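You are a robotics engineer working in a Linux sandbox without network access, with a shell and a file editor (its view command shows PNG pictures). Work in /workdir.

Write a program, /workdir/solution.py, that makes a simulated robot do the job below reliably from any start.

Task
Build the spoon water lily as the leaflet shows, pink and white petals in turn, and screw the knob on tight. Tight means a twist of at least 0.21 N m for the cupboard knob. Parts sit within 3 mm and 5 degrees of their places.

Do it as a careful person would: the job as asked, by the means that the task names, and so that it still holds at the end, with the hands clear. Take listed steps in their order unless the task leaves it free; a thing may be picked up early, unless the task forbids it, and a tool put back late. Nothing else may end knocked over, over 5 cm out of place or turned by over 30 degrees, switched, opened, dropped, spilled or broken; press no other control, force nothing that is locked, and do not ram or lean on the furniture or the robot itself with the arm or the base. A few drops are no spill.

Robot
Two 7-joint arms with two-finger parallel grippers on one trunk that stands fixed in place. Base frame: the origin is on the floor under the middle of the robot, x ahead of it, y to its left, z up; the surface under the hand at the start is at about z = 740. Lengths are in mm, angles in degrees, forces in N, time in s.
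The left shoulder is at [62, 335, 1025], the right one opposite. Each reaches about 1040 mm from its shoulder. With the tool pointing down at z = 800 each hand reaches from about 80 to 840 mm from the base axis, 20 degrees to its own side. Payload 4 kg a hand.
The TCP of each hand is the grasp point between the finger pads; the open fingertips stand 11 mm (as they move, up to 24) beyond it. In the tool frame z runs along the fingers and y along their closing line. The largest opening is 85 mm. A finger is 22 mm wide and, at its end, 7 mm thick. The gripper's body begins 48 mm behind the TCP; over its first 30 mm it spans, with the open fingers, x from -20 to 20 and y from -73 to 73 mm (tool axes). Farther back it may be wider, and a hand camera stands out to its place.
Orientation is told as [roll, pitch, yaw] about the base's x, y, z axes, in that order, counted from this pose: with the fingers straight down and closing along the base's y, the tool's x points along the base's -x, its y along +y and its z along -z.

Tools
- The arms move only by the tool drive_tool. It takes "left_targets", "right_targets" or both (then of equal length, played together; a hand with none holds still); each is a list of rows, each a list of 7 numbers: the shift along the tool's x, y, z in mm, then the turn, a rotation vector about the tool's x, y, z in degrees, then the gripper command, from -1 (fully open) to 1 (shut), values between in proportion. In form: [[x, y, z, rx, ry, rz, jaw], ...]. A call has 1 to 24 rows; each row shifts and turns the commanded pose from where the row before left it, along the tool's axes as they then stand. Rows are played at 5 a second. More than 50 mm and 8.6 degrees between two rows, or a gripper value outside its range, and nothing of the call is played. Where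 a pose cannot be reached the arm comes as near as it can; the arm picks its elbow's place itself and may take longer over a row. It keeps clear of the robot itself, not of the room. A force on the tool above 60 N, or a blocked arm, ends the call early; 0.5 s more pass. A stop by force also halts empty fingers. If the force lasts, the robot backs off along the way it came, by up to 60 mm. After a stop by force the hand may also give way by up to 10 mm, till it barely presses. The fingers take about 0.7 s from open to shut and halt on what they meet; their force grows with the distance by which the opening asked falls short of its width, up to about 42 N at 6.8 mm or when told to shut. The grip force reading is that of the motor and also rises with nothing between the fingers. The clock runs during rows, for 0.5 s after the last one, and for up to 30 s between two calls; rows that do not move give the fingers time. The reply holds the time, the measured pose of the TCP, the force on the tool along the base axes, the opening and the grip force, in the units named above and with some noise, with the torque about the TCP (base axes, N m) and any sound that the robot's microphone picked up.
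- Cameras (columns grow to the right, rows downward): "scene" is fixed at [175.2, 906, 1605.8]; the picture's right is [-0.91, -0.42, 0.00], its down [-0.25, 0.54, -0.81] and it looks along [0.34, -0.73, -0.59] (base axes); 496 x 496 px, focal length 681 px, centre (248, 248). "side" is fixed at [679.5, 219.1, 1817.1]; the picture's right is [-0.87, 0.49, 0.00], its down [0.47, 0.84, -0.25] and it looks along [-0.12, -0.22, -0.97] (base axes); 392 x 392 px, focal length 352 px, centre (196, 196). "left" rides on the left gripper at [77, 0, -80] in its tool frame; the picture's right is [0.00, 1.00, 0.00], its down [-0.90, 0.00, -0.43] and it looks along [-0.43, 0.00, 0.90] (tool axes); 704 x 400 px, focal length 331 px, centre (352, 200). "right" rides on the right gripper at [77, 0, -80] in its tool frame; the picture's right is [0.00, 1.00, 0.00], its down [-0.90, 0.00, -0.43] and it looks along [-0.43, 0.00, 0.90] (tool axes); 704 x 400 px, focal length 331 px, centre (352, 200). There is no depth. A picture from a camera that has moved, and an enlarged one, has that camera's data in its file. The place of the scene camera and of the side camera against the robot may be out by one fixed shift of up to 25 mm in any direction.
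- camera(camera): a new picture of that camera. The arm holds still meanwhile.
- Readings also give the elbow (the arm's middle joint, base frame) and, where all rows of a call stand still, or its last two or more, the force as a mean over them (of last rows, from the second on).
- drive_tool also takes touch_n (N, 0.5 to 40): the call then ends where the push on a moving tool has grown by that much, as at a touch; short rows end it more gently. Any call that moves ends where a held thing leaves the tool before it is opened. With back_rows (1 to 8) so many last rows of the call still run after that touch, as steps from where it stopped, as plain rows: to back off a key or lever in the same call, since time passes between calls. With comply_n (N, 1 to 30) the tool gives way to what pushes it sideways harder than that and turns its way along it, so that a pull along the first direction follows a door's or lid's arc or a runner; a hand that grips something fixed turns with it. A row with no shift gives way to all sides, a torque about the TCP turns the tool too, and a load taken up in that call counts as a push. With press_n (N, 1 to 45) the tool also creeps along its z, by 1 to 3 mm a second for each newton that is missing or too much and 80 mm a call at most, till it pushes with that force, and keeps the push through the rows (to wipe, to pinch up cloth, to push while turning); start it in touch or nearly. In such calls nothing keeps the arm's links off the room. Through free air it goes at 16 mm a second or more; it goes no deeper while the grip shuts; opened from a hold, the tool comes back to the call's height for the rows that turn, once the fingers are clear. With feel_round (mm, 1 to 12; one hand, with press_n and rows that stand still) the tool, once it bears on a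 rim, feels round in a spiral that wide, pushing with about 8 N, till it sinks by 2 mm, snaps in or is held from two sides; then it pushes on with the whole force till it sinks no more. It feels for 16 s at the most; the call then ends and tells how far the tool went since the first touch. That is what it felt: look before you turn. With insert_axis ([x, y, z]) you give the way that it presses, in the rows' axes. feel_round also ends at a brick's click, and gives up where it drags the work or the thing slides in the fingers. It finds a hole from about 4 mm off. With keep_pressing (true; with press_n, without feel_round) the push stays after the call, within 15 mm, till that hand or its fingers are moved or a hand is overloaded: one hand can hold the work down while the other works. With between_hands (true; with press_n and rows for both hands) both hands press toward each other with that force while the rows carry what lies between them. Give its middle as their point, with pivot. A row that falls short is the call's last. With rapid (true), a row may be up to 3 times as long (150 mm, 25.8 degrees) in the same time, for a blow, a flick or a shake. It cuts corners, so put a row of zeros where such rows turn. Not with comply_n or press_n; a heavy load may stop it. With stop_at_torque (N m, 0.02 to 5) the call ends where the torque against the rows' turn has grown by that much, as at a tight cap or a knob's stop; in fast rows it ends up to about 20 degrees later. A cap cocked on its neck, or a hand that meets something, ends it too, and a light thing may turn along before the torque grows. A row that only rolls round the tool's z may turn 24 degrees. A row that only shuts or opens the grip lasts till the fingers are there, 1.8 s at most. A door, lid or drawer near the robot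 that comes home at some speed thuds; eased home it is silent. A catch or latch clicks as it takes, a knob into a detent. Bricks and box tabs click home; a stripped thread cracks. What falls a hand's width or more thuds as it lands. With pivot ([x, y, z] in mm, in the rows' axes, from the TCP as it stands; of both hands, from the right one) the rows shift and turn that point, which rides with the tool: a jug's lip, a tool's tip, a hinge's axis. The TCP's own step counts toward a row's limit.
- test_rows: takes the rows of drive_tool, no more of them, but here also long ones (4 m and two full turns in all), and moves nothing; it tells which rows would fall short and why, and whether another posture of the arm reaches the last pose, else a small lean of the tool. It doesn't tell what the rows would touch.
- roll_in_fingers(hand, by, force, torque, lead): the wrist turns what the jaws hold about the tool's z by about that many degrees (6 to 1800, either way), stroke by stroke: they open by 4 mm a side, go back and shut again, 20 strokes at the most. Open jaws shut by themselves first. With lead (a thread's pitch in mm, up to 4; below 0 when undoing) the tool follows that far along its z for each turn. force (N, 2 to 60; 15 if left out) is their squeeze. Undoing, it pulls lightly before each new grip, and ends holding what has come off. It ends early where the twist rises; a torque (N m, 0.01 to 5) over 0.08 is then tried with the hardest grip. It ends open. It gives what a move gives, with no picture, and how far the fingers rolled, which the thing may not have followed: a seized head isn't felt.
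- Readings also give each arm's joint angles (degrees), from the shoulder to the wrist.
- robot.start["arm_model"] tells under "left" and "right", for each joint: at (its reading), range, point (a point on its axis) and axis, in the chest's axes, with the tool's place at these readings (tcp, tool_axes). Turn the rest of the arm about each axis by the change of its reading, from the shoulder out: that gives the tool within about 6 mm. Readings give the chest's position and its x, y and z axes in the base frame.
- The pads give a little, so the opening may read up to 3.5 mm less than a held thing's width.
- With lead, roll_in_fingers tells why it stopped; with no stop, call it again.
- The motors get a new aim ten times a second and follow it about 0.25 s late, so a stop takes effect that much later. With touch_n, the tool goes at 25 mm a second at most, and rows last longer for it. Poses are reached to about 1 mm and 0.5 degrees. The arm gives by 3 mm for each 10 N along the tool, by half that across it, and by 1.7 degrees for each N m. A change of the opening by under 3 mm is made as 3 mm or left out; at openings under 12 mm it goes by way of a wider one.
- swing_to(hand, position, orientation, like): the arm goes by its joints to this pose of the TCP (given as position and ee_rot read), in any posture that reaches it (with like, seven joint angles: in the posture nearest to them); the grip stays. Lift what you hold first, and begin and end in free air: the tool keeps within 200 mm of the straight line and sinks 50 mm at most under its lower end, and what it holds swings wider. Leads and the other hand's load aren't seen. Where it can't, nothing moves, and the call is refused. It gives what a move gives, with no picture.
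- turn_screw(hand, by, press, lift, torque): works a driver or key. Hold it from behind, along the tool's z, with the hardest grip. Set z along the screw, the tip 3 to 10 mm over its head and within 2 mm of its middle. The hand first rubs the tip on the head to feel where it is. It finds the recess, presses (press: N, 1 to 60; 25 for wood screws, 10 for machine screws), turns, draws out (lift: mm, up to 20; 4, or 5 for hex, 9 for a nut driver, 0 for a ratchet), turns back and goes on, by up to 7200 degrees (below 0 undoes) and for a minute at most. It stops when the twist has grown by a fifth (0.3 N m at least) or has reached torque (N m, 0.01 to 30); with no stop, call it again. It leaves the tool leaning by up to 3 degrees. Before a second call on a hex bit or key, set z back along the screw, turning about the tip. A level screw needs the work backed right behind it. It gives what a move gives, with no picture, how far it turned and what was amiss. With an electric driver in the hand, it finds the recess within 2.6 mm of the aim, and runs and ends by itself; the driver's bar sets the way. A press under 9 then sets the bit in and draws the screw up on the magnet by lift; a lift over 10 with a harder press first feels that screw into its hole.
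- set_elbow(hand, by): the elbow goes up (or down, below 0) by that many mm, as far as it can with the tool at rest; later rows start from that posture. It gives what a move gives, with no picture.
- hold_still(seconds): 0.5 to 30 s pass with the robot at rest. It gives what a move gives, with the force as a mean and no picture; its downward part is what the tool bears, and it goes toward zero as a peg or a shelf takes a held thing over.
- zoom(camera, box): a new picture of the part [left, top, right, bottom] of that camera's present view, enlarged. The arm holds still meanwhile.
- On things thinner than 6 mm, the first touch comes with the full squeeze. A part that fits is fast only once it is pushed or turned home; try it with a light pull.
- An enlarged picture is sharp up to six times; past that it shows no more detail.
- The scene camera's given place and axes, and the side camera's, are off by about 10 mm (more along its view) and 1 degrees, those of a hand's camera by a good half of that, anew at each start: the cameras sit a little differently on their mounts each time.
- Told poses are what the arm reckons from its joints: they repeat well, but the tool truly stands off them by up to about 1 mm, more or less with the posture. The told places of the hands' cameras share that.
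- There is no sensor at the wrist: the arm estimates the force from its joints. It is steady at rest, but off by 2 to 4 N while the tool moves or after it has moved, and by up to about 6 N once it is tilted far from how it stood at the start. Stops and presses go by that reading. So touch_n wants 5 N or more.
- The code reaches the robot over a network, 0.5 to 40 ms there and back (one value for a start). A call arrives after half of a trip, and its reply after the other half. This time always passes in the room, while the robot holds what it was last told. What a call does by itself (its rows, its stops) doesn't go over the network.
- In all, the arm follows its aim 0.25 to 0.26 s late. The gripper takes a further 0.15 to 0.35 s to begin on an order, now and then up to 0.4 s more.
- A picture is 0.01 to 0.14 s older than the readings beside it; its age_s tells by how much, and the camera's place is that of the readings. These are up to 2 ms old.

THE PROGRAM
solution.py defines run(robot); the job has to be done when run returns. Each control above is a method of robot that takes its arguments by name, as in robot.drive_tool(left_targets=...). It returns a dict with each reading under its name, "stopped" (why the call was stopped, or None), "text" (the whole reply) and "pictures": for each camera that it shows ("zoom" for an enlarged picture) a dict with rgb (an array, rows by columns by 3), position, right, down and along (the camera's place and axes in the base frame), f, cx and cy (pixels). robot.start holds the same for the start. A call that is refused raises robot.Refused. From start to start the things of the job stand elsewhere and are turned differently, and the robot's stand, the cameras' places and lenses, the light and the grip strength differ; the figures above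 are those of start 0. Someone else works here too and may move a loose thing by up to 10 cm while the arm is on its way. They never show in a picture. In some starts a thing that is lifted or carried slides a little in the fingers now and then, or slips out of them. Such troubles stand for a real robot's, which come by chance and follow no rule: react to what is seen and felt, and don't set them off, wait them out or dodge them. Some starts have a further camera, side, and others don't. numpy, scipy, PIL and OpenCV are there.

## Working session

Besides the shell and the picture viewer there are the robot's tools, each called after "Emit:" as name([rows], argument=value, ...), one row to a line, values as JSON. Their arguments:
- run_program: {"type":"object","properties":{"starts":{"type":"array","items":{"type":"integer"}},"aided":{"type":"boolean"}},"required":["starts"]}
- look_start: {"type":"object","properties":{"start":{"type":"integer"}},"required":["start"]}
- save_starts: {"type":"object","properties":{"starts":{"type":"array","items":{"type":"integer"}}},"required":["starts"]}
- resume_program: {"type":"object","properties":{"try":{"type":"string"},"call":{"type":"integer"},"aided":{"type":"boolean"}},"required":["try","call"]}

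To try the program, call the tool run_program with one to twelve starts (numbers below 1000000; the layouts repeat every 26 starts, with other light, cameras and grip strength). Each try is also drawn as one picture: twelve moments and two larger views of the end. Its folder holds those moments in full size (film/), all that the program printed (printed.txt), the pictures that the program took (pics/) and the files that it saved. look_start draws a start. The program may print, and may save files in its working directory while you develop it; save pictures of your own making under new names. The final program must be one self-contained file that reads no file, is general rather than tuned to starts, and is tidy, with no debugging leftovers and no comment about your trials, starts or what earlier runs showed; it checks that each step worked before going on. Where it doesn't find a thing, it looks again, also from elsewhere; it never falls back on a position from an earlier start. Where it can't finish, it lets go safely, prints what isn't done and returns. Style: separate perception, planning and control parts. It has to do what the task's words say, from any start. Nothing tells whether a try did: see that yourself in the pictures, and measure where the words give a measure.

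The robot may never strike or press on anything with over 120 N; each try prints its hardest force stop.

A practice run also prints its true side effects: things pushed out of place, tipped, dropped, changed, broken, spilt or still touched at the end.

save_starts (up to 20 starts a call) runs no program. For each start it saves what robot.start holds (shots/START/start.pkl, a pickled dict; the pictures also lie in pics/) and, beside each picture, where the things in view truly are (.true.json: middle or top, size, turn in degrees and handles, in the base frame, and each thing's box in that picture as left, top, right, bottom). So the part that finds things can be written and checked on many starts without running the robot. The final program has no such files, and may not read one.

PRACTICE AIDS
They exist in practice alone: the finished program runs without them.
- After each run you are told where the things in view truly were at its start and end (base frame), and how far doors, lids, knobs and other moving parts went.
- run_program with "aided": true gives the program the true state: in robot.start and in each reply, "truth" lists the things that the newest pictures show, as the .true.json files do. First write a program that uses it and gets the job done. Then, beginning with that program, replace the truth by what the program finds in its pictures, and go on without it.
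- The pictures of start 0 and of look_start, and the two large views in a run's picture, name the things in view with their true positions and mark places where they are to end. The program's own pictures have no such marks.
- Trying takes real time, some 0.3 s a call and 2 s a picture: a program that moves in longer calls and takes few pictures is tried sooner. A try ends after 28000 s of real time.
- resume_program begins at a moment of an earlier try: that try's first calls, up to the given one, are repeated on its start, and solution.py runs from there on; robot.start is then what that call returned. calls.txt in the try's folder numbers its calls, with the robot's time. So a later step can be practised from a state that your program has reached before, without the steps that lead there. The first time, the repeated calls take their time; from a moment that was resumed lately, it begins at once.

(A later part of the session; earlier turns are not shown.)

```bash
cd /workdir; sed -n 1,340p src/f_plan.py
```

```text
# ======================================================================================
# Planning: room for the hand
# ======================================================================================

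def surface_points(piece, spacing):
    points = [piece.points]
    for a, b, c in piece.points[ConvexHull(piece.points).simplices]:
        count = int(np.linalg.norm([a - b, b - c, c - a], axis=1).max() / spacing) + 1
        u, v = np.nonzero(np.add.outer(range(count + 1), range(count + 1)) <= count)
        points.append(a + np.outer(u / count, b - a) + np.outer(v / count, c - a))
    points = np.vstack(points)
    return points[np.unique((points / spacing).round(), axis=0, return_index=True)[1]]


@functools.cache
def hand_points(opening, coarse=False):
    """Points all over the hand; they lie closest at the fingertips."""
    points = []
    for piece in fingers_solid(opening).pieces + HAND_BODY.pieces:
        spacing = 20.0 if coarse else np.interp(piece.middle[2], [-200, -40, 0], [10, 6, 2.5])
        points += [piece.points, surface_points(piece, spacing)]
    return np.vstack(points).astype(np.float32)


def forearm_points(joints):
    """Points under the forearm, for each set of joint places."""
    axis = np.linspace(joints[:, 3], joints[:, 5], 4, axis=1)
    return (axis[:, :, None] + corners([-30, 30], [-30, 30], [-40])).reshape(len(joints), -1, 3)


MAP = Grid(*ROOM, 1.0)


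@functools.lru_cache(maxsize=200)
def relief(kind, pose):
    """The height of a thing over the cells that it covers: a window of the map for each piece."""
    pose, windows = np.reshape(pose, (4, 4)), []
    for piece in SHAPES[kind].pieces:
        points = place(pose, piece.points)
        first, last = MAP.cells(points.min(0)), MAP.cells(points.max(0)) + 1
        cells = Grid(MAP.low + first, MAP.low + last, 1.0).points(0.0)
        planes = piece.planes @ inverse(pose)
        upward = np.where(np.abs(planes[:, 2]) < 1e-6, 1e-6, planes[:, 2])
        levels = -(cells @ planes[:, :3].T + planes[:, 3]) / upward
        top, bottom = levels[..., upward > 0].min(2), levels[..., upward < 0].max(2)
        windows.append((tuple(map(slice, first, last)), np.where(top > bottom, top - TABLE, 0)))
    return windows


class Heights:
    """How high things stand over each cell of the table. A hand that is clear of these heights
    can go straight up."""

    # margins: aside, and above
    NONE, TIGHT, FAIR, ROOMY, WIDE, AMPLE = (0, -0.5), (1, 0.8), (3, 2.0), (7, 4.0), (30, 20.0), (70, 30.0)
    CROWDING = ((ROOMY, 0.0), (FAIR, 0.4), (TIGHT, 1.2), (NONE, 8.0))

    def __init__(self, ground, things):
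        self.top = cv2.resize(ground.heights, MAP.shape[::-1], interpolation=cv2.INTER_NEAREST)
        for thing in things:
            for window, heights in relief(thing.kind, tuple(thing.pose.flat)):
                np.maximum(self.top[window], heights, out=self.top[window])
        self.grown = {}

    def with_margin(self, margin):
        if margin not in self.grown:
            sideways, upward = margin
            shape = cv2.MORPH_ELLIPSE if 1 < sideways < 5 else cv2.MORPH_RECT
            top = cv2.dilate(self.top, cv2.getStructuringElement(shape, (2 * sideways + 1,) * 2))
            self.grown[margin] = TABLE + np.where(top > 0, top + upward, 1.0)
        return self.grown[margin]

    def room(self):
        """How far each cell is from anything that stands on the table."""
        return cv2.distanceTransform((self.top == 0).astype(np.uint8), cv2.DIST_L2, 5)

    def under(self, points, margin):
        cells = MAP.cells(points)
        return self.with_margin(margin)[cells[..., 0], cells[..., 1]]

    def clears(self, points, margin):
        """Whether all points along the last but one axis are free."""
        return (points[..., 2] > self.under(points, margin)).all(-1)

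    def crowding(self, tools, points):
        """For each tool pose: 0 with room to spare, more with less room, and inf with none."""
        costs = []
        for tool in np.asarray(tools, np.float32):
            placed = points @ tool[:3, :3].T + tool[:3, 3]
            costs.append(next((cost for margin, cost in self.CROWDING if self.clears(placed, margin)), np.inf))
        return np.array(costs, float)


# ======================================================================================
# Planning: ways to hold the parts, and their seats
# ======================================================================================

@dataclass(eq=False)
class Grasp:
    tool: np.ndarray            # in the thing's frame
    width: float
    opening: float              # on the way in
    cost: float
    firm: bool = True           # good for building the part in
    axial: bool = False         # the fingers slide on along their own length, not from above
    reach: float = 0.0          # how far they have to slide in under something

    def backed(self, tool, distance=0.0):
        return tool @ shift(0, 0, -self.reach - distance) if self.axial or self.reach else raised(tool, distance)


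def pinch(point, width, pitch, past, roll=0.0):
    """Both tool poses that close along y with the fingertips some way past a point."""
    lean = shift(point) @ turn(X, roll) @ turn(Y, pitch)
    return [lean @ turn(Z, side) @ TOOL_DOWN @ shift(0, 0, past - fingertip(width)) for side in (0, 180)]


def spoon_grasps(spoon):
    """By the stem for the slot; only to move a spoon, also askew, by the bend, the tang's edges, the bowl
    or the tang's faces."""
    width, (length, breadth) = spoon.width, spoon.bowl_size
    usual, opening, grasps = 0.85 * width - 1, width + 8, []
    for along, pitch, roll in itertools.product(usual + np.array([-2, 0, 1.5, 3.5, 6]), range(-60, 61, 5),
                                                (0, -15, 15, -30, 30)):
        firm = roll == 0 and -30 <= pitch <= 45
        if firm or (along == usual and pitch % 10 == 0):
            cost = abs(pitch - 5) / 50 + abs(along - usual) / 15 + abs(roll) / 12
            grasps += [Grasp(tool, width, opening, cost, firm)
                       for tool in pinch(place(spoon.stem, along * X), width, pitch, 3.5 + abs(roll) / 9, roll)]
    for along, pitch, roll in itertools.product((-8, -5, 0), range(-70, 61, 10), (0, -20, 20)):
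        grasps += [Grasp(tool, width, opening, 0.4 + abs(pitch) / 100 + abs(roll) / 12 + (along < -6), False)
                   for tool in pinch(place(spoon.stem, along * X), width, pitch, 5.5 - along / 3 + abs(roll) / 9, roll)]
    for pitch in range(130, 300, 5):
        grasps += [Grasp(tool, width, opening, 0.5, False) for tool in pinch(8 * Z, width, pitch, 4.0)]
    pads = surface_points(Convex(corners([-11, 11], [-width, width], fingertip(width) - np.array([0, 40]))), 2.0)
    grasps = [grasp for grasp in grasps if spoon.pieces[-1].distance(place(grasp.tool, pads)).min() > -0.3]
    for pitch in range(-45, 30, 10):
        grasps += [Grasp(tool, breadth, breadth + 8, 2.5 + abs(pitch + 15) / 30, False)
                   for tool in pinch(place(spoon.bowl, -0.06 * length * X), breadth, pitch, 5.0)]
    for lean, aside in itertools.product(range(-50, 51, 10), (0, -7, 7, -11, 11)):
        cost = 0.8 + abs(lean) / 100 + (aside / 10) ** 2
        grasps += [Grasp(turn(Z, 90) @ tool @ shift(aside, 0, 0), spoon.THICK, 12.0, cost, False)
                   for tool in pinch(7 * Z, spoon.THICK, 180 + lean, 4.0)]
    return grasps


def round_grasps(width, depth, turns, firm_lean=30):
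    """Across a round part, with the lowest corner of the pads at about that depth."""
    grasps = []
    for angle, lean in itertools.product(turns, range(-40, 41, 10)):
        aside = np.clip(lean / 4, -6, 6)
        point = (depth + (11 - abs(aside)) * abs(np.sin(np.radians(lean)))) * Z
        tool = turn(Z, angle) @ pinch(point, width, lean, 0.0)[0] @ shift(aside, 0, 0)
        grasps.append(Grasp(tool, width, width + 12, abs(lean) / 40, abs(lean) <= firm_lean))
    return grasps


def righting_grasps(width, height, turns):
    """Across a round part from any side, to set it upright again."""
    return [Grasp(turn(Z, angle) @ pinch(height * Z, width, lean, past)[0] @ shift(aside, 0, 0), width,
                  min(width + 12, WIDEST), 1 + abs(wrap(lean)) / 40 + abs(aside) / 16 - past / 10, False)
            for angle, lean, past, aside in itertools.product(turns, range(48, 314, 5), (2, 6), (-8, 0, 8))]


def rod_grasps():
    """As low as the parts on the rod allow."""
    return [Grasp(turn(Z, angle) @ pinch(height * Z, 6, lean, 0.0)[0], 6.0, 18.0, height / 50 + abs(lean) / 40, False)
            for angle, height, lean in itertools.product(range(0, 360, 30), (51, 62, 75, 101, 104), (0, -10, 10))]


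def rack_grasps(length):
    return [Grasp(turn(Z, 90) @ tool, 80.0, WIDEST, abs(along) / 100 + abs(lean) / 30, False)
            for along, lean in itertools.product(np.linspace(12 - length / 2, length / 2 - 12, 9), (0, -20, 20))
            for tool in pinch([along, 0, 10], 80, lean, 0.0)]


def tin_grasps():
    """By the sloping wall."""
    return [Grasp(turn(Z, angle) @ shift(50.4, 0, 9.0) @ turn(Y, 33.0) @ TOOL_DOWN @ turn(Z, side)
                  @ shift(0, 0, -fingertip(9)), 4.0, 12.0, 0.0, axial=True)
            for angle in range(0, 360, 18) for side in (-90, 90)]


@functools.cache
def grasps_of(kind):
    if "spoon" in kind:
        return spoon_grasps(SHAPES[kind])
    around, lobes = range(0, 360, 30), range(0, 360, 45)
    flats = np.add(around, 7.5)     # a boss that is gripped between its flats turns in the fingers
    return {"tin": tin_grasps,
            "large hub": lambda: round_grasps(30, 23, flats, 20) + righting_grasps(76, 10, around),
            "small hub": lambda: round_grasps(24, 29, flats) + round_grasps(24, 35, flats, -1)
            + righting_grasps(56, 10, around),
            "disc": lambda: round_grasps(52, 4.5, around, 20) + righting_grasps(52, 6, around),
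            "knob": lambda: round_grasps(31, 10, lobes, 0) + righting_grasps(31, 15.5, lobes),
            "stand": rod_grasps,
            "long rack": lambda: rack_grasps(230),
            "short rack": lambda: rack_grasps(146)}[kind]()


def firm_grasps(kind):
    return [grasp for grasp in grasps_of(kind) if grasp.firm]


def pushers(thing, way, level):
    """Ways to set the shut fingers down behind a spoon's bowl or bend, at a height over the table.
    Their leading edge must be too low to ride over what it meets."""
    tips = corners([-11, 11], [-7, 7], [fingertip(0)])
    leans = np.vstack([np.zeros(3), *(ring(angle, 0, 8) for angle in (9, 18, 36, 52))])
    across, grasps = np.cross(Z, way), []
    for aim, aside in itertools.product([thing.centre, place(thing.pose, thing.solid.bend * Z)], (0, -7, 7)):
        points = thing.points[thing.points[:, 2] > TABLE + level + 1] - (aim + aside * across) * [1, 1, 0]
        points = points[np.abs(points @ across) < 13]
        if not len(points):
            continue
        first = (points @ way).min()
        met = points[points @ way < first + 10, 2].max()
        for lean, yaw in itertools.product(leans, range(0, 360, 90)):
            tool = turn(lean) @ turn(Z, heading(way) + yaw) @ TOOL_DOWN
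            foot = place(tool, tips)
            spot = aim + (aside - (foot @ across).mean()) * across + (first - 6 - (foot @ way).max()) * way
            tool[:3, 3] = *spot[:2], TABLE + level - foot[:, 2].min()
            if place(tool, tips)[np.argsort(foot @ way)[2:], 2].max() < met - 2:
                cost = np.linalg.norm(lean) / 30 + abs(aside) / 12 + (0.3 if yaw % 180 == 0 else 0)
                grasps.append(Grasp(inverse(thing.pose) @ tool, 0.0, 0.0, cost, False))
    return grasps


@dataclass(eq=False)
class Seat:
    """Where a part is to end; it comes straight down to there from some height."""
    pose: np.ndarray
    rise: float
    entry: float = 0.0          # the height at which it begins to go in
    base: Thing = None          # the thing that takes it
    slot: int = None
    cost: float = 0.0


STEPS = (["stand"], ["tin"], ["large hub"], ["pink spoon", "white spoon"], ["small hub"], ["teaspoon"],
         ["disc"], ["knob"])
PARTS = sum(STEPS, [])
SPOONS = [kind for kind in PARTS if "spoon" in kind]
STACK = {"tin": 22.0, "large hub": 24.0, "small hub": 56.0, "disc": 89.7, "knob": 109.0}
KNOB_TRAVEL, KNOB_LEAD = 6.0, 1.0
SLOT_DEPTHS = {"large hub": 16.0, "small hub": 14.3}


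def slot_seat(hub, slot):
    depth = SLOT_DEPTHS[hub.kind]
    return Seat(hub.pose @ hub.solid.slots[slot] @ shift(0, 0, -depth), 40.0, depth, hub, slot)


def slot_of(spoon, hub):
    return int(np.argmin([np.linalg.norm((hub.pose @ slot - spoon.pose)[:3, 3]) for slot in hub.solid.slots]))


def white_heading(world):
    """The way in which a white petal points; a slot of the small hub is to stand in line with one."""
    hub, = world.built("large hub")
    return heading((hub.pose @ hub.solid.slots[slot_of(world.built("white spoon")[0], hub)])[:, 0])


def misalignment(world):
    """By how much the small hub has to be turned."""
    hub, = world.built("small hub")
    return wrap(white_heading(world) - heading(hub.pose[:, 0]), 30)


def seats_for(kind, world):
    """The places in the lily that may take a part now."""
    if "spoon" in kind:
        hub, = world.built(hub_for(kind))
        taken = {slot_of(spoon, hub): spoon.kind for spoon in world.petals_of(hub)}
        return [slot_seat(hub, slot) for slot in range(len(hub.solid.slots)) if slot not in taken and (
            kind == "teaspoon" or all(((slot - other) % 2 == 0) == (kind == its) for other, its in taken.items()))]
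    stand, = world.built("stand")
    first = white_heading(world) if kind == "small hub" else 0.0
    entry = ROD_TOP - STACK[kind]
    return [Seat(shift(stand.pose[:3, 3] + STACK[kind] * Z) @ turn(Z, first + angle), entry + 12, entry, stand)
            for angle in range(0, 360, 30)]


# ======================================================================================
# Planning: which hand takes which part, and where it puts it
# ======================================================================================

PARKED = {"left": np.array([300.0, 380, 960]), "right": np.array([300.0, -380, 960])}
LILY_PULLS = np.vstack([ring(length, 0, 12) for length in (25, 45, 70, 100, 130)])


@dataclass
class Pick:
    hand: str
    thing: Thing
    grasp: Grasp
    seats: list                 # where the thing is wanted
    direct: bool                # or else it is first put down somewhere better
    cost: float
    pull: np.ndarray = None     # if given, the thing is not lifted but dragged by this much


class Planner:
    """Costs are small numbers for easy moves, and inf for what can't be done."""

    STEEPEST = 64.0             # the tool's greatest lean
    RACK_PLAY = 32.0            # how far a rack may be moved in all
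    WORKABLE, PUSH, DETOUR, SHOVE = 3.0, 4.5, 6.0, 6.0

    def __init__(self, world, arms):
        self.world, self.arms = world, arms
        self.failures = {hand: [] for hand in arms}     # tool poses at which something went wrong
        self.lily_costs = {}

    def heights(self, *without):
        return Heights(self.world.ground, self.world.others(*without))

    def final_heights(self, *without):
        """The same, with the lily as large as it will be."""
        finished = [Thing("finished lily", thing.pose) for thing in self.world.things if thing.kind == "stand"]
        return Heights(self.world.ground, self.world.others(*without) + finished)

    def lasting_heights(self):
        """The same, without the lily and its parts."""
        return self.heights(*self.world.lily, *self.world.lying(*PARTS))

    def reach(self, hand, paths, heights):
        """Postures along short paths of the tool, and their strain."""
        arm = self.arms[hand]
        postures, strain = arm.postures_along(paths)
        joints = arm.forward(np.nan_to_num(postures[:, -1]))[1]
        ends = np.stack([joints[:, 5], np.asarray(paths)[:, -1, :3, 3]], 1)
        other = PARKED["left" if hand == "right" else "right"]
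        free = (heights.clears(forearm_points(joints), Heights.WIDE)
                & (np.linalg.norm((ends - other)[..., :2], axis=2) > 230).all(1))
        return postures, np.where(free, strain, np.inf)
```

```bash
cd /workdir; sed -n 340,660p src/f_plan.py
```

```text
    def reaches(self, hand, tool):
        return np.isfinite(self.reach(hand, [[tool]], self.heights())[1][0])

    def descents(self, tools, openings, rise, heights, hands=None):
        """The cost, for each hand and tool pose, of coming straight down to it."""
        tools, openings = np.asarray(tools), np.broadcast_to(openings, len(tools))
        costs = np.full((len(self.arms), len(tools)), np.inf)
        upright = np.flatnonzero(-tools[:, 2, 2] > np.cos(np.radians(self.STEEPEST)))
        paths = np.stack([shift(0, 0, rise) @ tools, tools], 1)
        for row, hand in enumerate(self.arms):
            if len(upright) and hand in (hands or self.arms):
                costs[row, upright] = self.reach(hand, paths[upright], heights)[1]
            for failure in self.failures[hand]:
                gaps = (tools - failure) / [1, 1, 1, 40]
                costs[row] += (np.linalg.norm(gaps, axis=(1, 2)) < 0.4) + (np.linalg.norm(gaps[..., 3], axis=1) < 0.6)
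        for k in np.flatnonzero(np.isfinite(costs).any(0)):
            lean = angle_between(tools[k, :3, 2], -Z)
            costs[:, k] += heights.crowding([tools[k]], hand_points(round(openings[k])))[0] + (lean / 70) ** 4
        return costs

    def pick_costs(self, thing, grasps, heights):
        """By hand and grasp."""
        pose = settled(thing.kind, thing.pose)
        tools, openings = [grasp.backed(pose @ grasp.tool) for grasp in grasps], [grasp.opening for grasp in grasps]
        return self.descents(tools, openings, 35.0, heights) + [grasp.cost for grasp in grasps]

    def seat_costs(self, grasps, seats, heights, hands=None):
        """By hand, grasp and seat."""
        tools = [seat.pose @ grasp.tool for grasp in grasps for seat in seats]
        openings = np.repeat([grasp.width for grasp in grasps], len(seats))
        costs = self.descents(tools, openings, seats[0].rise, heights, hands)
        return costs.reshape(len(self.arms), len(grasps), len(seats)) + [seat.cost for seat in seats]

    def best_seat(self, hand, load, width, seats):
        """The easiest of these seats for a thing as it is held, if it can be brought to any."""
        costs = self.seat_costs([Grasp(inverse(load.pose), width, width, 0.0)], seats, self.heights(), [hand])
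        return seats[costs.min(0).argmin()] if np.isfinite(costs.min()) else None

    def pick_cost(self, hand, thing, grasp):
        return self.pick_costs(thing, [grasp], self.heights(thing))[list(self.arms).index(hand), 0]

    def lily_cost(self, pull=np.zeros(3)):
        """The cost of the hardest seat that is still to be filled, if the lily were moved by so much."""
        stand, petals_lack = shift(pull) @ self.world.lily[0].pose, len(self.world.built("teaspoon")) < 6
        case = (*(stand[:2, 3] / 6).round(), petals_lack)
        if case not in self.lily_costs:
            heights = self.lasting_heights()
            costs = [0.0 if heights.clears(place(stand, ring(112, 55)), Heights.FAIR) else np.inf]
            tops = [Seat(raised(stand, STACK["knob"]) @ turn(Z, angle), 35.0) for angle in (0, 20)]
            costs.append(self.seat_costs(firm_grasps("knob"), tops, heights).min())
            if petals_lack and np.isfinite(costs).all():
                hubs = [raised(stand, STACK["small hub"]) @ turn(Z, angle) for angle in range(0, 360, 15)]
                grasps, slots = firm_grasps("teaspoon"), [slot_seat(Thing("small hub", hub), 0) for hub in hubs]
                placing = self.seat_costs(grasps, slots, heights).min(0)
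                costs += list((placing.T + [grasp.cost for grasp in grasps]).min(1))
            self.lily_costs[case] = max(costs)
        return self.lily_costs[case]

    def stand_pick(self):
        """The next move to get the lily to where the hands can work all round it; None if it is there,
        or can't be brought there."""
        if self.lily_cost() < self.WORKABLE:
            return None
        pulls = [pull for pull in LILY_PULLS if pull[0] < 1 and self.lily_cost(pull) < self.WORKABLE]
        return self.lily_move(sorted(pulls, key=lambda pull: self.lily_cost(pull) + np.linalg.norm(pull) / 60), 0.0)

    def lily_move(self, pulls, cost, spared=None):
        """The first of these moves of the lily that can be made, or the clearing of its way; or None."""
        stand, lasting = self.world.lily[0], self.lasting_heights()
        outline = place(stand.pose, np.vstack([ring(60, 2, 90), ring(105, 46, 60)]))
        for pull in pulls:
            swept = (outline + np.linspace(8 * unit(pull), pull, 8)[:, None]).reshape(-1, 3)
            if lasting.clears(swept, Heights.TIGHT) and self.lily_cost(pull) < max(self.WORKABLE, self.lily_cost()):
                blocking = [thing for thing in self.world.lying(*PARTS) if thing is not spared
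                            and not Heights(self.world.ground, [thing]).clears(swept, Heights.FAIR)]
                pick = (self.detour(blocking[0], [], False) if blocking
                        else self.drag_by(stand, grasps_of("stand"), pull, cost, self.world.lily))
                if pick:
                    return pick
        return None

    def lining_pick(self):
        """A way to grip the small hub on the rod if it has to be turned; or None."""
        hub = self.world.crown
        if hub.kind != "small hub" or abs(misalignment(self.world)) < 3:
            return None
        grasps = grasps_of(hub.kind)
        costs = self.pick_costs(hub, grasps, self.heights(hub))
        hand, grasp = np.unravel_index(costs.argmin(), costs.shape)
        return Pick(list(self.arms)[hand], hub, grasps[grasp], [], False, costs.min()) if costs.min() < 4 else None

    def clearing_pick(self):
        """A way to move a part aside that the petals would hem in; or None."""
        for thing in self.world.lying(*PARTS):
            if np.linalg.norm(thing.middle - self.world.lily[0].middle) < 200:
                now, then = (self.pick_costs(thing, firm_grasps(thing.kind), heights(thing)).min()
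                             for heights in (self.heights, self.final_heights))
                pick = (then > now + 0.8 or then > 3) and self.detour(thing, [])
                if pick:
                    return pick
        return None

    def next_pick(self, kinds, busy):
        """The best part of these kinds to take next, so that the later ones can be placed as well."""
        things = self.world.lying(*kinds)
        grasps = firm_grasps(kinds[0])
        allowed = {kind: seats_for(kind, self.world) for kind in kinds}
        seats = list({(seat.slot if seat.slot is not None else seat): seat
                      for kind in kinds for seat in allowed[kind]}.values())
        placing = self.seat_costs(grasps, seats, self.heights())
        change = np.array([0.0 if hand == busy else 0.3 for hand in self.arms])[:, None]
        totals = np.array([(self.pick_costs(thing, grasps, self.heights(thing)) + change)[..., None] + placing
                           for thing in things])
        direct = totals.min((1, 2))
        costs = np.minimum(direct, np.minimum(placing.min((0, 1)), 100) + self.DETOUR)
        pairs = self.assignment(things, seats, allowed, costs)
        for row, column in sorted(pairs, key=lambda pair: costs[pair]):
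            thing, seat, cost = things[row], seats[column], costs[row, column]
            if cost == direct[row, column]:
                hand, grasp = np.unravel_index(totals[row, ..., column].argmin(), placing.shape[:2])
                return Pick(list(self.arms)[hand], thing, grasps[grasp], [seat], True, cost)
            pick = self.detour(thing, seats if seat.slot is None else [seat])
            if pick:
                return pick
        return None

    @staticmethod
    def assignment(things, seats, allowed, costs):
        """Pairs of a part and a seat. Petals of two colours may begin at the even or the odd slots."""
        options = []
        for parity in (0, 1):
            fitting = np.array([[seat.slot is None or (
                seat.slot in [other.slot for other in allowed[thing.kind]]
                and (len(allowed) == 1 or (seat.slot % 2 == parity) == (thing.kind == "pink spoon")))
                for seat in seats] for thing in things])
            table = np.where(fitting, costs, 1e4)
            pairs = list(zip(*linear_sum_assignment(table)))
            options.append((sum(table[pair] for pair in pairs), [pair for pair in pairs if fitting[pair]]))
        return min(options)[1]

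    def free_spots(self, radius, heights, count=4):
        """Bare places of the table, away from its edges, that both hands reach well."""
        room = heights.room[::10, ::10]
        points = Grid(*ROOM, 10.0).points(TABLE) - [4.5, 4.5, 0]
        inset = self.world.ground.inset(points)
        merit = (np.minimum(room, radius + 60) - 0.2 * np.linalg.norm(points[..., :2] - [480, 0], axis=2)
                 + 0.5 * np.minimum(inset, 220))
        merit[(room < radius + 10) | (inset < 130)] = -np.inf
        spots = []
        while len(spots) < count and np.isfinite(merit.max()):
            spots.append(points[np.unravel_index(merit.argmax(), merit.shape)])
            merit[np.linalg.norm(points - spots[-1], axis=2) < 110] = -np.inf
        return spots

    def rests(self, kind, tips, grasps, wanted, moved):
        """Ways to put a part down, with what it then costs to bring it to a wanted seat by one of the grasps.
        Let go with any of the tips, it comes to lie with the first one."""
        placing = self.seat_costs(grasps, wanted, self.heights(moved)).min(2) if wanted else np.inf
        if np.isinf(placing).all():
            placing = np.zeros((len(self.arms), len(grasps)))
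        useful = np.unique(np.argsort(placing + [grasp.cost for grasp in grasps], axis=1)[:, :12])
        heights, seats = self.final_heights(moved), []
        for spot, angle in itertools.product(self.free_spots(SHAPES[kind].radius, heights), range(0, 360, 45)):
            poses = [turn(Z, angle) @ tip for tip in tips]
            poses = [shift(*(spot - place(pose, SHAPES[kind].middle))[:2], -height_over_table(kind, pose)) @ pose
                     for pose in poses]
            picking = self.pick_costs(Thing(kind, poses[0]), [grasps[k] for k in useful], heights)
            cost = (picking + placing[:, useful]).min()
            seats += [Seat(pose, 35.0, cost=cost + angle_between(pose[:3, 2], poses[0][:3, 2]) / 20) for pose in poses]
        return seats

    def resting_seats(self, kind, wanted, moved=None):
        """Sets of ways to put a part down, the best set first: upright; for a round part, so askew that it
        falls upright; and toppled, but with room to be turned over."""
        def pitched(*pitches, spins=(0,)):
            return [turn(Y, pitch) @ turn(Z, spin) for pitch in pitches for spin in spins]

        def from_above(pitch):
            return [grasp for grasp in grasps_of(kind) if (turn(Y, pitch) @ grasp.tool)[2, 2] < -0.55]

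        tips = pitched(25, 5, 50, 72, 88) if "spoon" in kind else pitched(0)
        upright = self.rests(kind, tips, firm_grasps(kind), wanted, moved)
        yield upright
        if "spoon" in kind:
            steep = [seat for seat in upright[:80] if tilt_of(seat.pose) > 60]
            yield self.rests(kind, pitched(193.5, 170, 215), from_above(193.5), steep, moved)
        else:
            spins = range(0, 360, 45 if kind == "knob" else 30)
            yield self.rests(kind, tips + pitched(20, 45, 56, 61, 66, spins=spins), firm_grasps(kind), wanted, moved)
            for pitch in LOOKS[kind].topples:
                yield self.rests(kind, pitched(pitch, spins=spins), from_above(pitch), [], moved)

    def detour(self, thing, wanted, may_shove=True):
        """The best way to move a part that can't be brought to its seat as it lies; or None."""
        grasps = grasps_of(thing.kind)
        picking = self.pick_costs(thing, grasps, self.heights(thing))
        picks = self.relays(thing, grasps, wanted) or self.relays(thing, self.grasps_under_board(thing), wanted)
        hemmed_in = not picks or (picking - [grasp.cost for grasp in grasps]).min() > 2
        if "spoon" in thing.kind and (hemmed_in or picking.min() > 1.5):
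            picks += self.pushes(thing)
        if hemmed_in and may_shove and all(pick.cost > self.SHOVE for pick in picks):
            picks += self.shoves(thing)
        return min(picks, key=lambda pick: pick.cost, default=None)

    def shoves(self, thing):
        """Ways to move a neighbour away from a part that it hems in: the lily, a rack or another part."""
        def gap(group, pull=np.zeros(3)):
            cells = MAP.cells(thing.points[::3] - pull)
            return rooms[group][cells[:, 0], cells[:, 1]].min()

        groups = [tuple(self.world.lily)] + [(other,) for other in self.world.loose if other is not thing]
        rooms = {group: Heights(Ground(), group).room for group in groups
                 if np.linalg.norm(group[0].middle - thing.middle) < 230}
        picks = []
        for group in (group for group in rooms if gap(group) < 45):
            other, freed = group[0], self.pick_costs(thing, grasps_of(thing.kind), self.heights(thing, *group)).min()
            cost = self.SHOVE + min(freed, 6) / 2
            if other.kind == "stand":
                away = [pull for pull in LILY_PULLS if gap(group, pull) > gap(group) + 15]
                away.sort(key=lambda pull: 0.2 * np.linalg.norm(pull) - min(gap(group, pull), 60))
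                pick = self.lily_move(away, cost - 2, thing)
            elif "rack" in other.kind:
                away = [pull for pull in ring(25, 0, 12) if gap(group, pull) > gap(group) + 12]
                pick = self.rack_move(other, sorted(away, key=lambda pull: -gap(group, pull)), cost - 1)
            else:
                pick = self.detour(other, [], False)
            picks += [replace(pick, cost=max(pick.cost, cost))] if pick else []
        return picks

    def rack_move(self, rack, pulls, cost):
        """The first of these small moves of a rack that can be made; or None."""
        others = self.heights(rack, *self.world.lying(*SPOONS), *self.world.lily[1:])
        outline = place(rack.pose, surface_points(rack.solid.pieces[0], 8.0) * [1, 1, 0] + 2 * Z)
        allowed = (pull for pull in pulls if np.linalg.norm(self.world.moved[rack.kind] + pull) < self.RACK_PLAY
                   and others.clears(outline + pull, Heights.TIGHT))
        return next(filter(None, (self.drag_by(rack, grasps_of(rack.kind), pull, cost) for pull in allowed)), None)

    def grasps_under_board(self, thing):
        """Ways to reach for a part that lies under one end of the leaflet's leaning board, and to draw it out."""
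        def is_free(points):
            return (heights.clears(points[:, None], Heights.TIGHT) | under_board(leaflet, points)).all()

        heights, grasps = self.heights(thing), []
        for leaflet, grasp in itertools.product(self.world.fixed, grasps_of(thing.kind)):
            tool = settled(thing.kind, thing.pose) @ grasp.tool
            reach = next((reach for reach in (25, 50, 75)
                          if heights.clears(thing.points - reach * tool[:3, 2], Heights.FAIR)), None)
            if reach and all(is_free(place(tool, hand_points(round(grasp.opening)) - back * Z))
                             for back in range(0, reach, 10)):
                grasps.append(replace(grasp, cost=grasp.cost + reach / 25, firm=False, reach=reach))
        return grasps

    def relays(self, thing, grasps, wanted):
        """For each hand the best of these ways to take a part and put it down better."""
        heights, picks = self.heights(thing), []
        picking = self.pick_costs(thing, grasps, heights) if grasps else np.inf
        for rests in self.resting_seats(thing.kind, wanted, thing) if np.isfinite(picking).any() else []:
            for row, hand in enumerate(self.arms):
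                best = [k for k in np.argsort(picking[row]) if np.isfinite(picking[row, k])]
                for some in (best[first:first + 10] for first in range(0, len(best), 10)):
                    placing = self.seat_costs([grasps[k] for k in some], rests, heights, [hand])
                    costs = picking[row, some] + placing[row].min(1)
                    if np.isfinite(costs.min()):
                        picks.append(Pick(hand, thing, grasps[some[costs.argmin()]], wanted, False, costs.min()))
                        break
            if any(pick.cost < picking.min() + self.DETOUR for pick in picks):
                break
        return picks

    def pushes(self, thing):
        """Ways to push a spoon that is hemmed in over the table, to where it has more room."""
        def merit(pull):
            cells = MAP.cells(spine + pull)
            return (min(room[cells[:, 0], cells[:, 1]].min(), 55) - 0.1 * np.linalg.norm(pull) - 0.05 * pull[0]
                    + 0.3 * min(self.world.ground.inset(thing.centre + pull) - 130, 0))

        def is_free(pull):
            return low.clears(spine + np.linspace(10 * unit(pull), pull, 20)[:, None], Heights.NONE).all()

        bend = place(thing.pose, thing.solid.bend * Z)
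        spine = np.vstack([np.linspace(bend, thing.centre + 0.3 * (thing.centre - bend), 6),
                           place(thing.pose, [2, 0, thing.solid.bend / 2])])
        spine[:, 2] = np.maximum(spine[:, 2] + 2, TABLE + 8)
        room = self.final_heights(thing).room
        low, picks = self.heights(*self.world.lying(*SPOONS), *self.world.lily[1:]), []
        pulls = [share * max(filter(is_free, np.outer((30, 50, 75, 100, 130), way)), key=merit, default=0 * way)
                 for way in ring(1, 0, 32) for share in (1, 0.5)]
        for pull in sorted(pulls, key=merit, reverse=True):
            cost = self.PUSH + (50 - merit(pull)) / 25
            if merit(pull) > merit(0 * pull) + 3 and all(cost + 0.5 < pick.cost for pick in picks):
                grasps = [grasp for level in (2.0, RACK_HEIGHT + 2) for grasp in pushers(thing, unit(pull), level)]
                picks += filter(None, [grasps and self.drag_by(thing, grasps, pull + 6 * unit(pull), cost)])
        return picks

    def drag_by(self, thing, grasps, pull, cost, riders=()):
        """The best of these grasps for one pull or push; or None."""
        heights, opening = self.heights(thing, *riders), grasps[0].opening
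        tools, body = thing.pose @ np.array([grasp.tool for grasp in grasps]), hand_points(round(opening))
        crowding = self.heights(thing if opening else None).crowding(tools, body)
        for share in np.linspace(1, 0, 7):
            free = crowding < 5
            crowding[free] = np.maximum(crowding[free], heights.crowding(shift(share * pull) @ tools[free], body))
        costs = crowding + [cost + grasp.cost for grasp in grasps]
        best = [k for k in np.argsort(costs)[:60] if crowding[k] < 5]
        if not best:
            return None
        strains = [self.descents(ends, opening, 35.0, heights) - heights.crowding(ends, body)
                   for ends in (tools[best], shift(pull) @ tools[best])]
        costs = costs[best] + np.mean(strains, axis=0)
        hand, grasp = np.unravel_index(costs.argmin(), costs.shape)
        if np.isfinite(costs.min()):
            return Pick(list(self.arms)[hand], thing, grasps[best[grasp]], [], False, costs.min(), pull)
        return None
```

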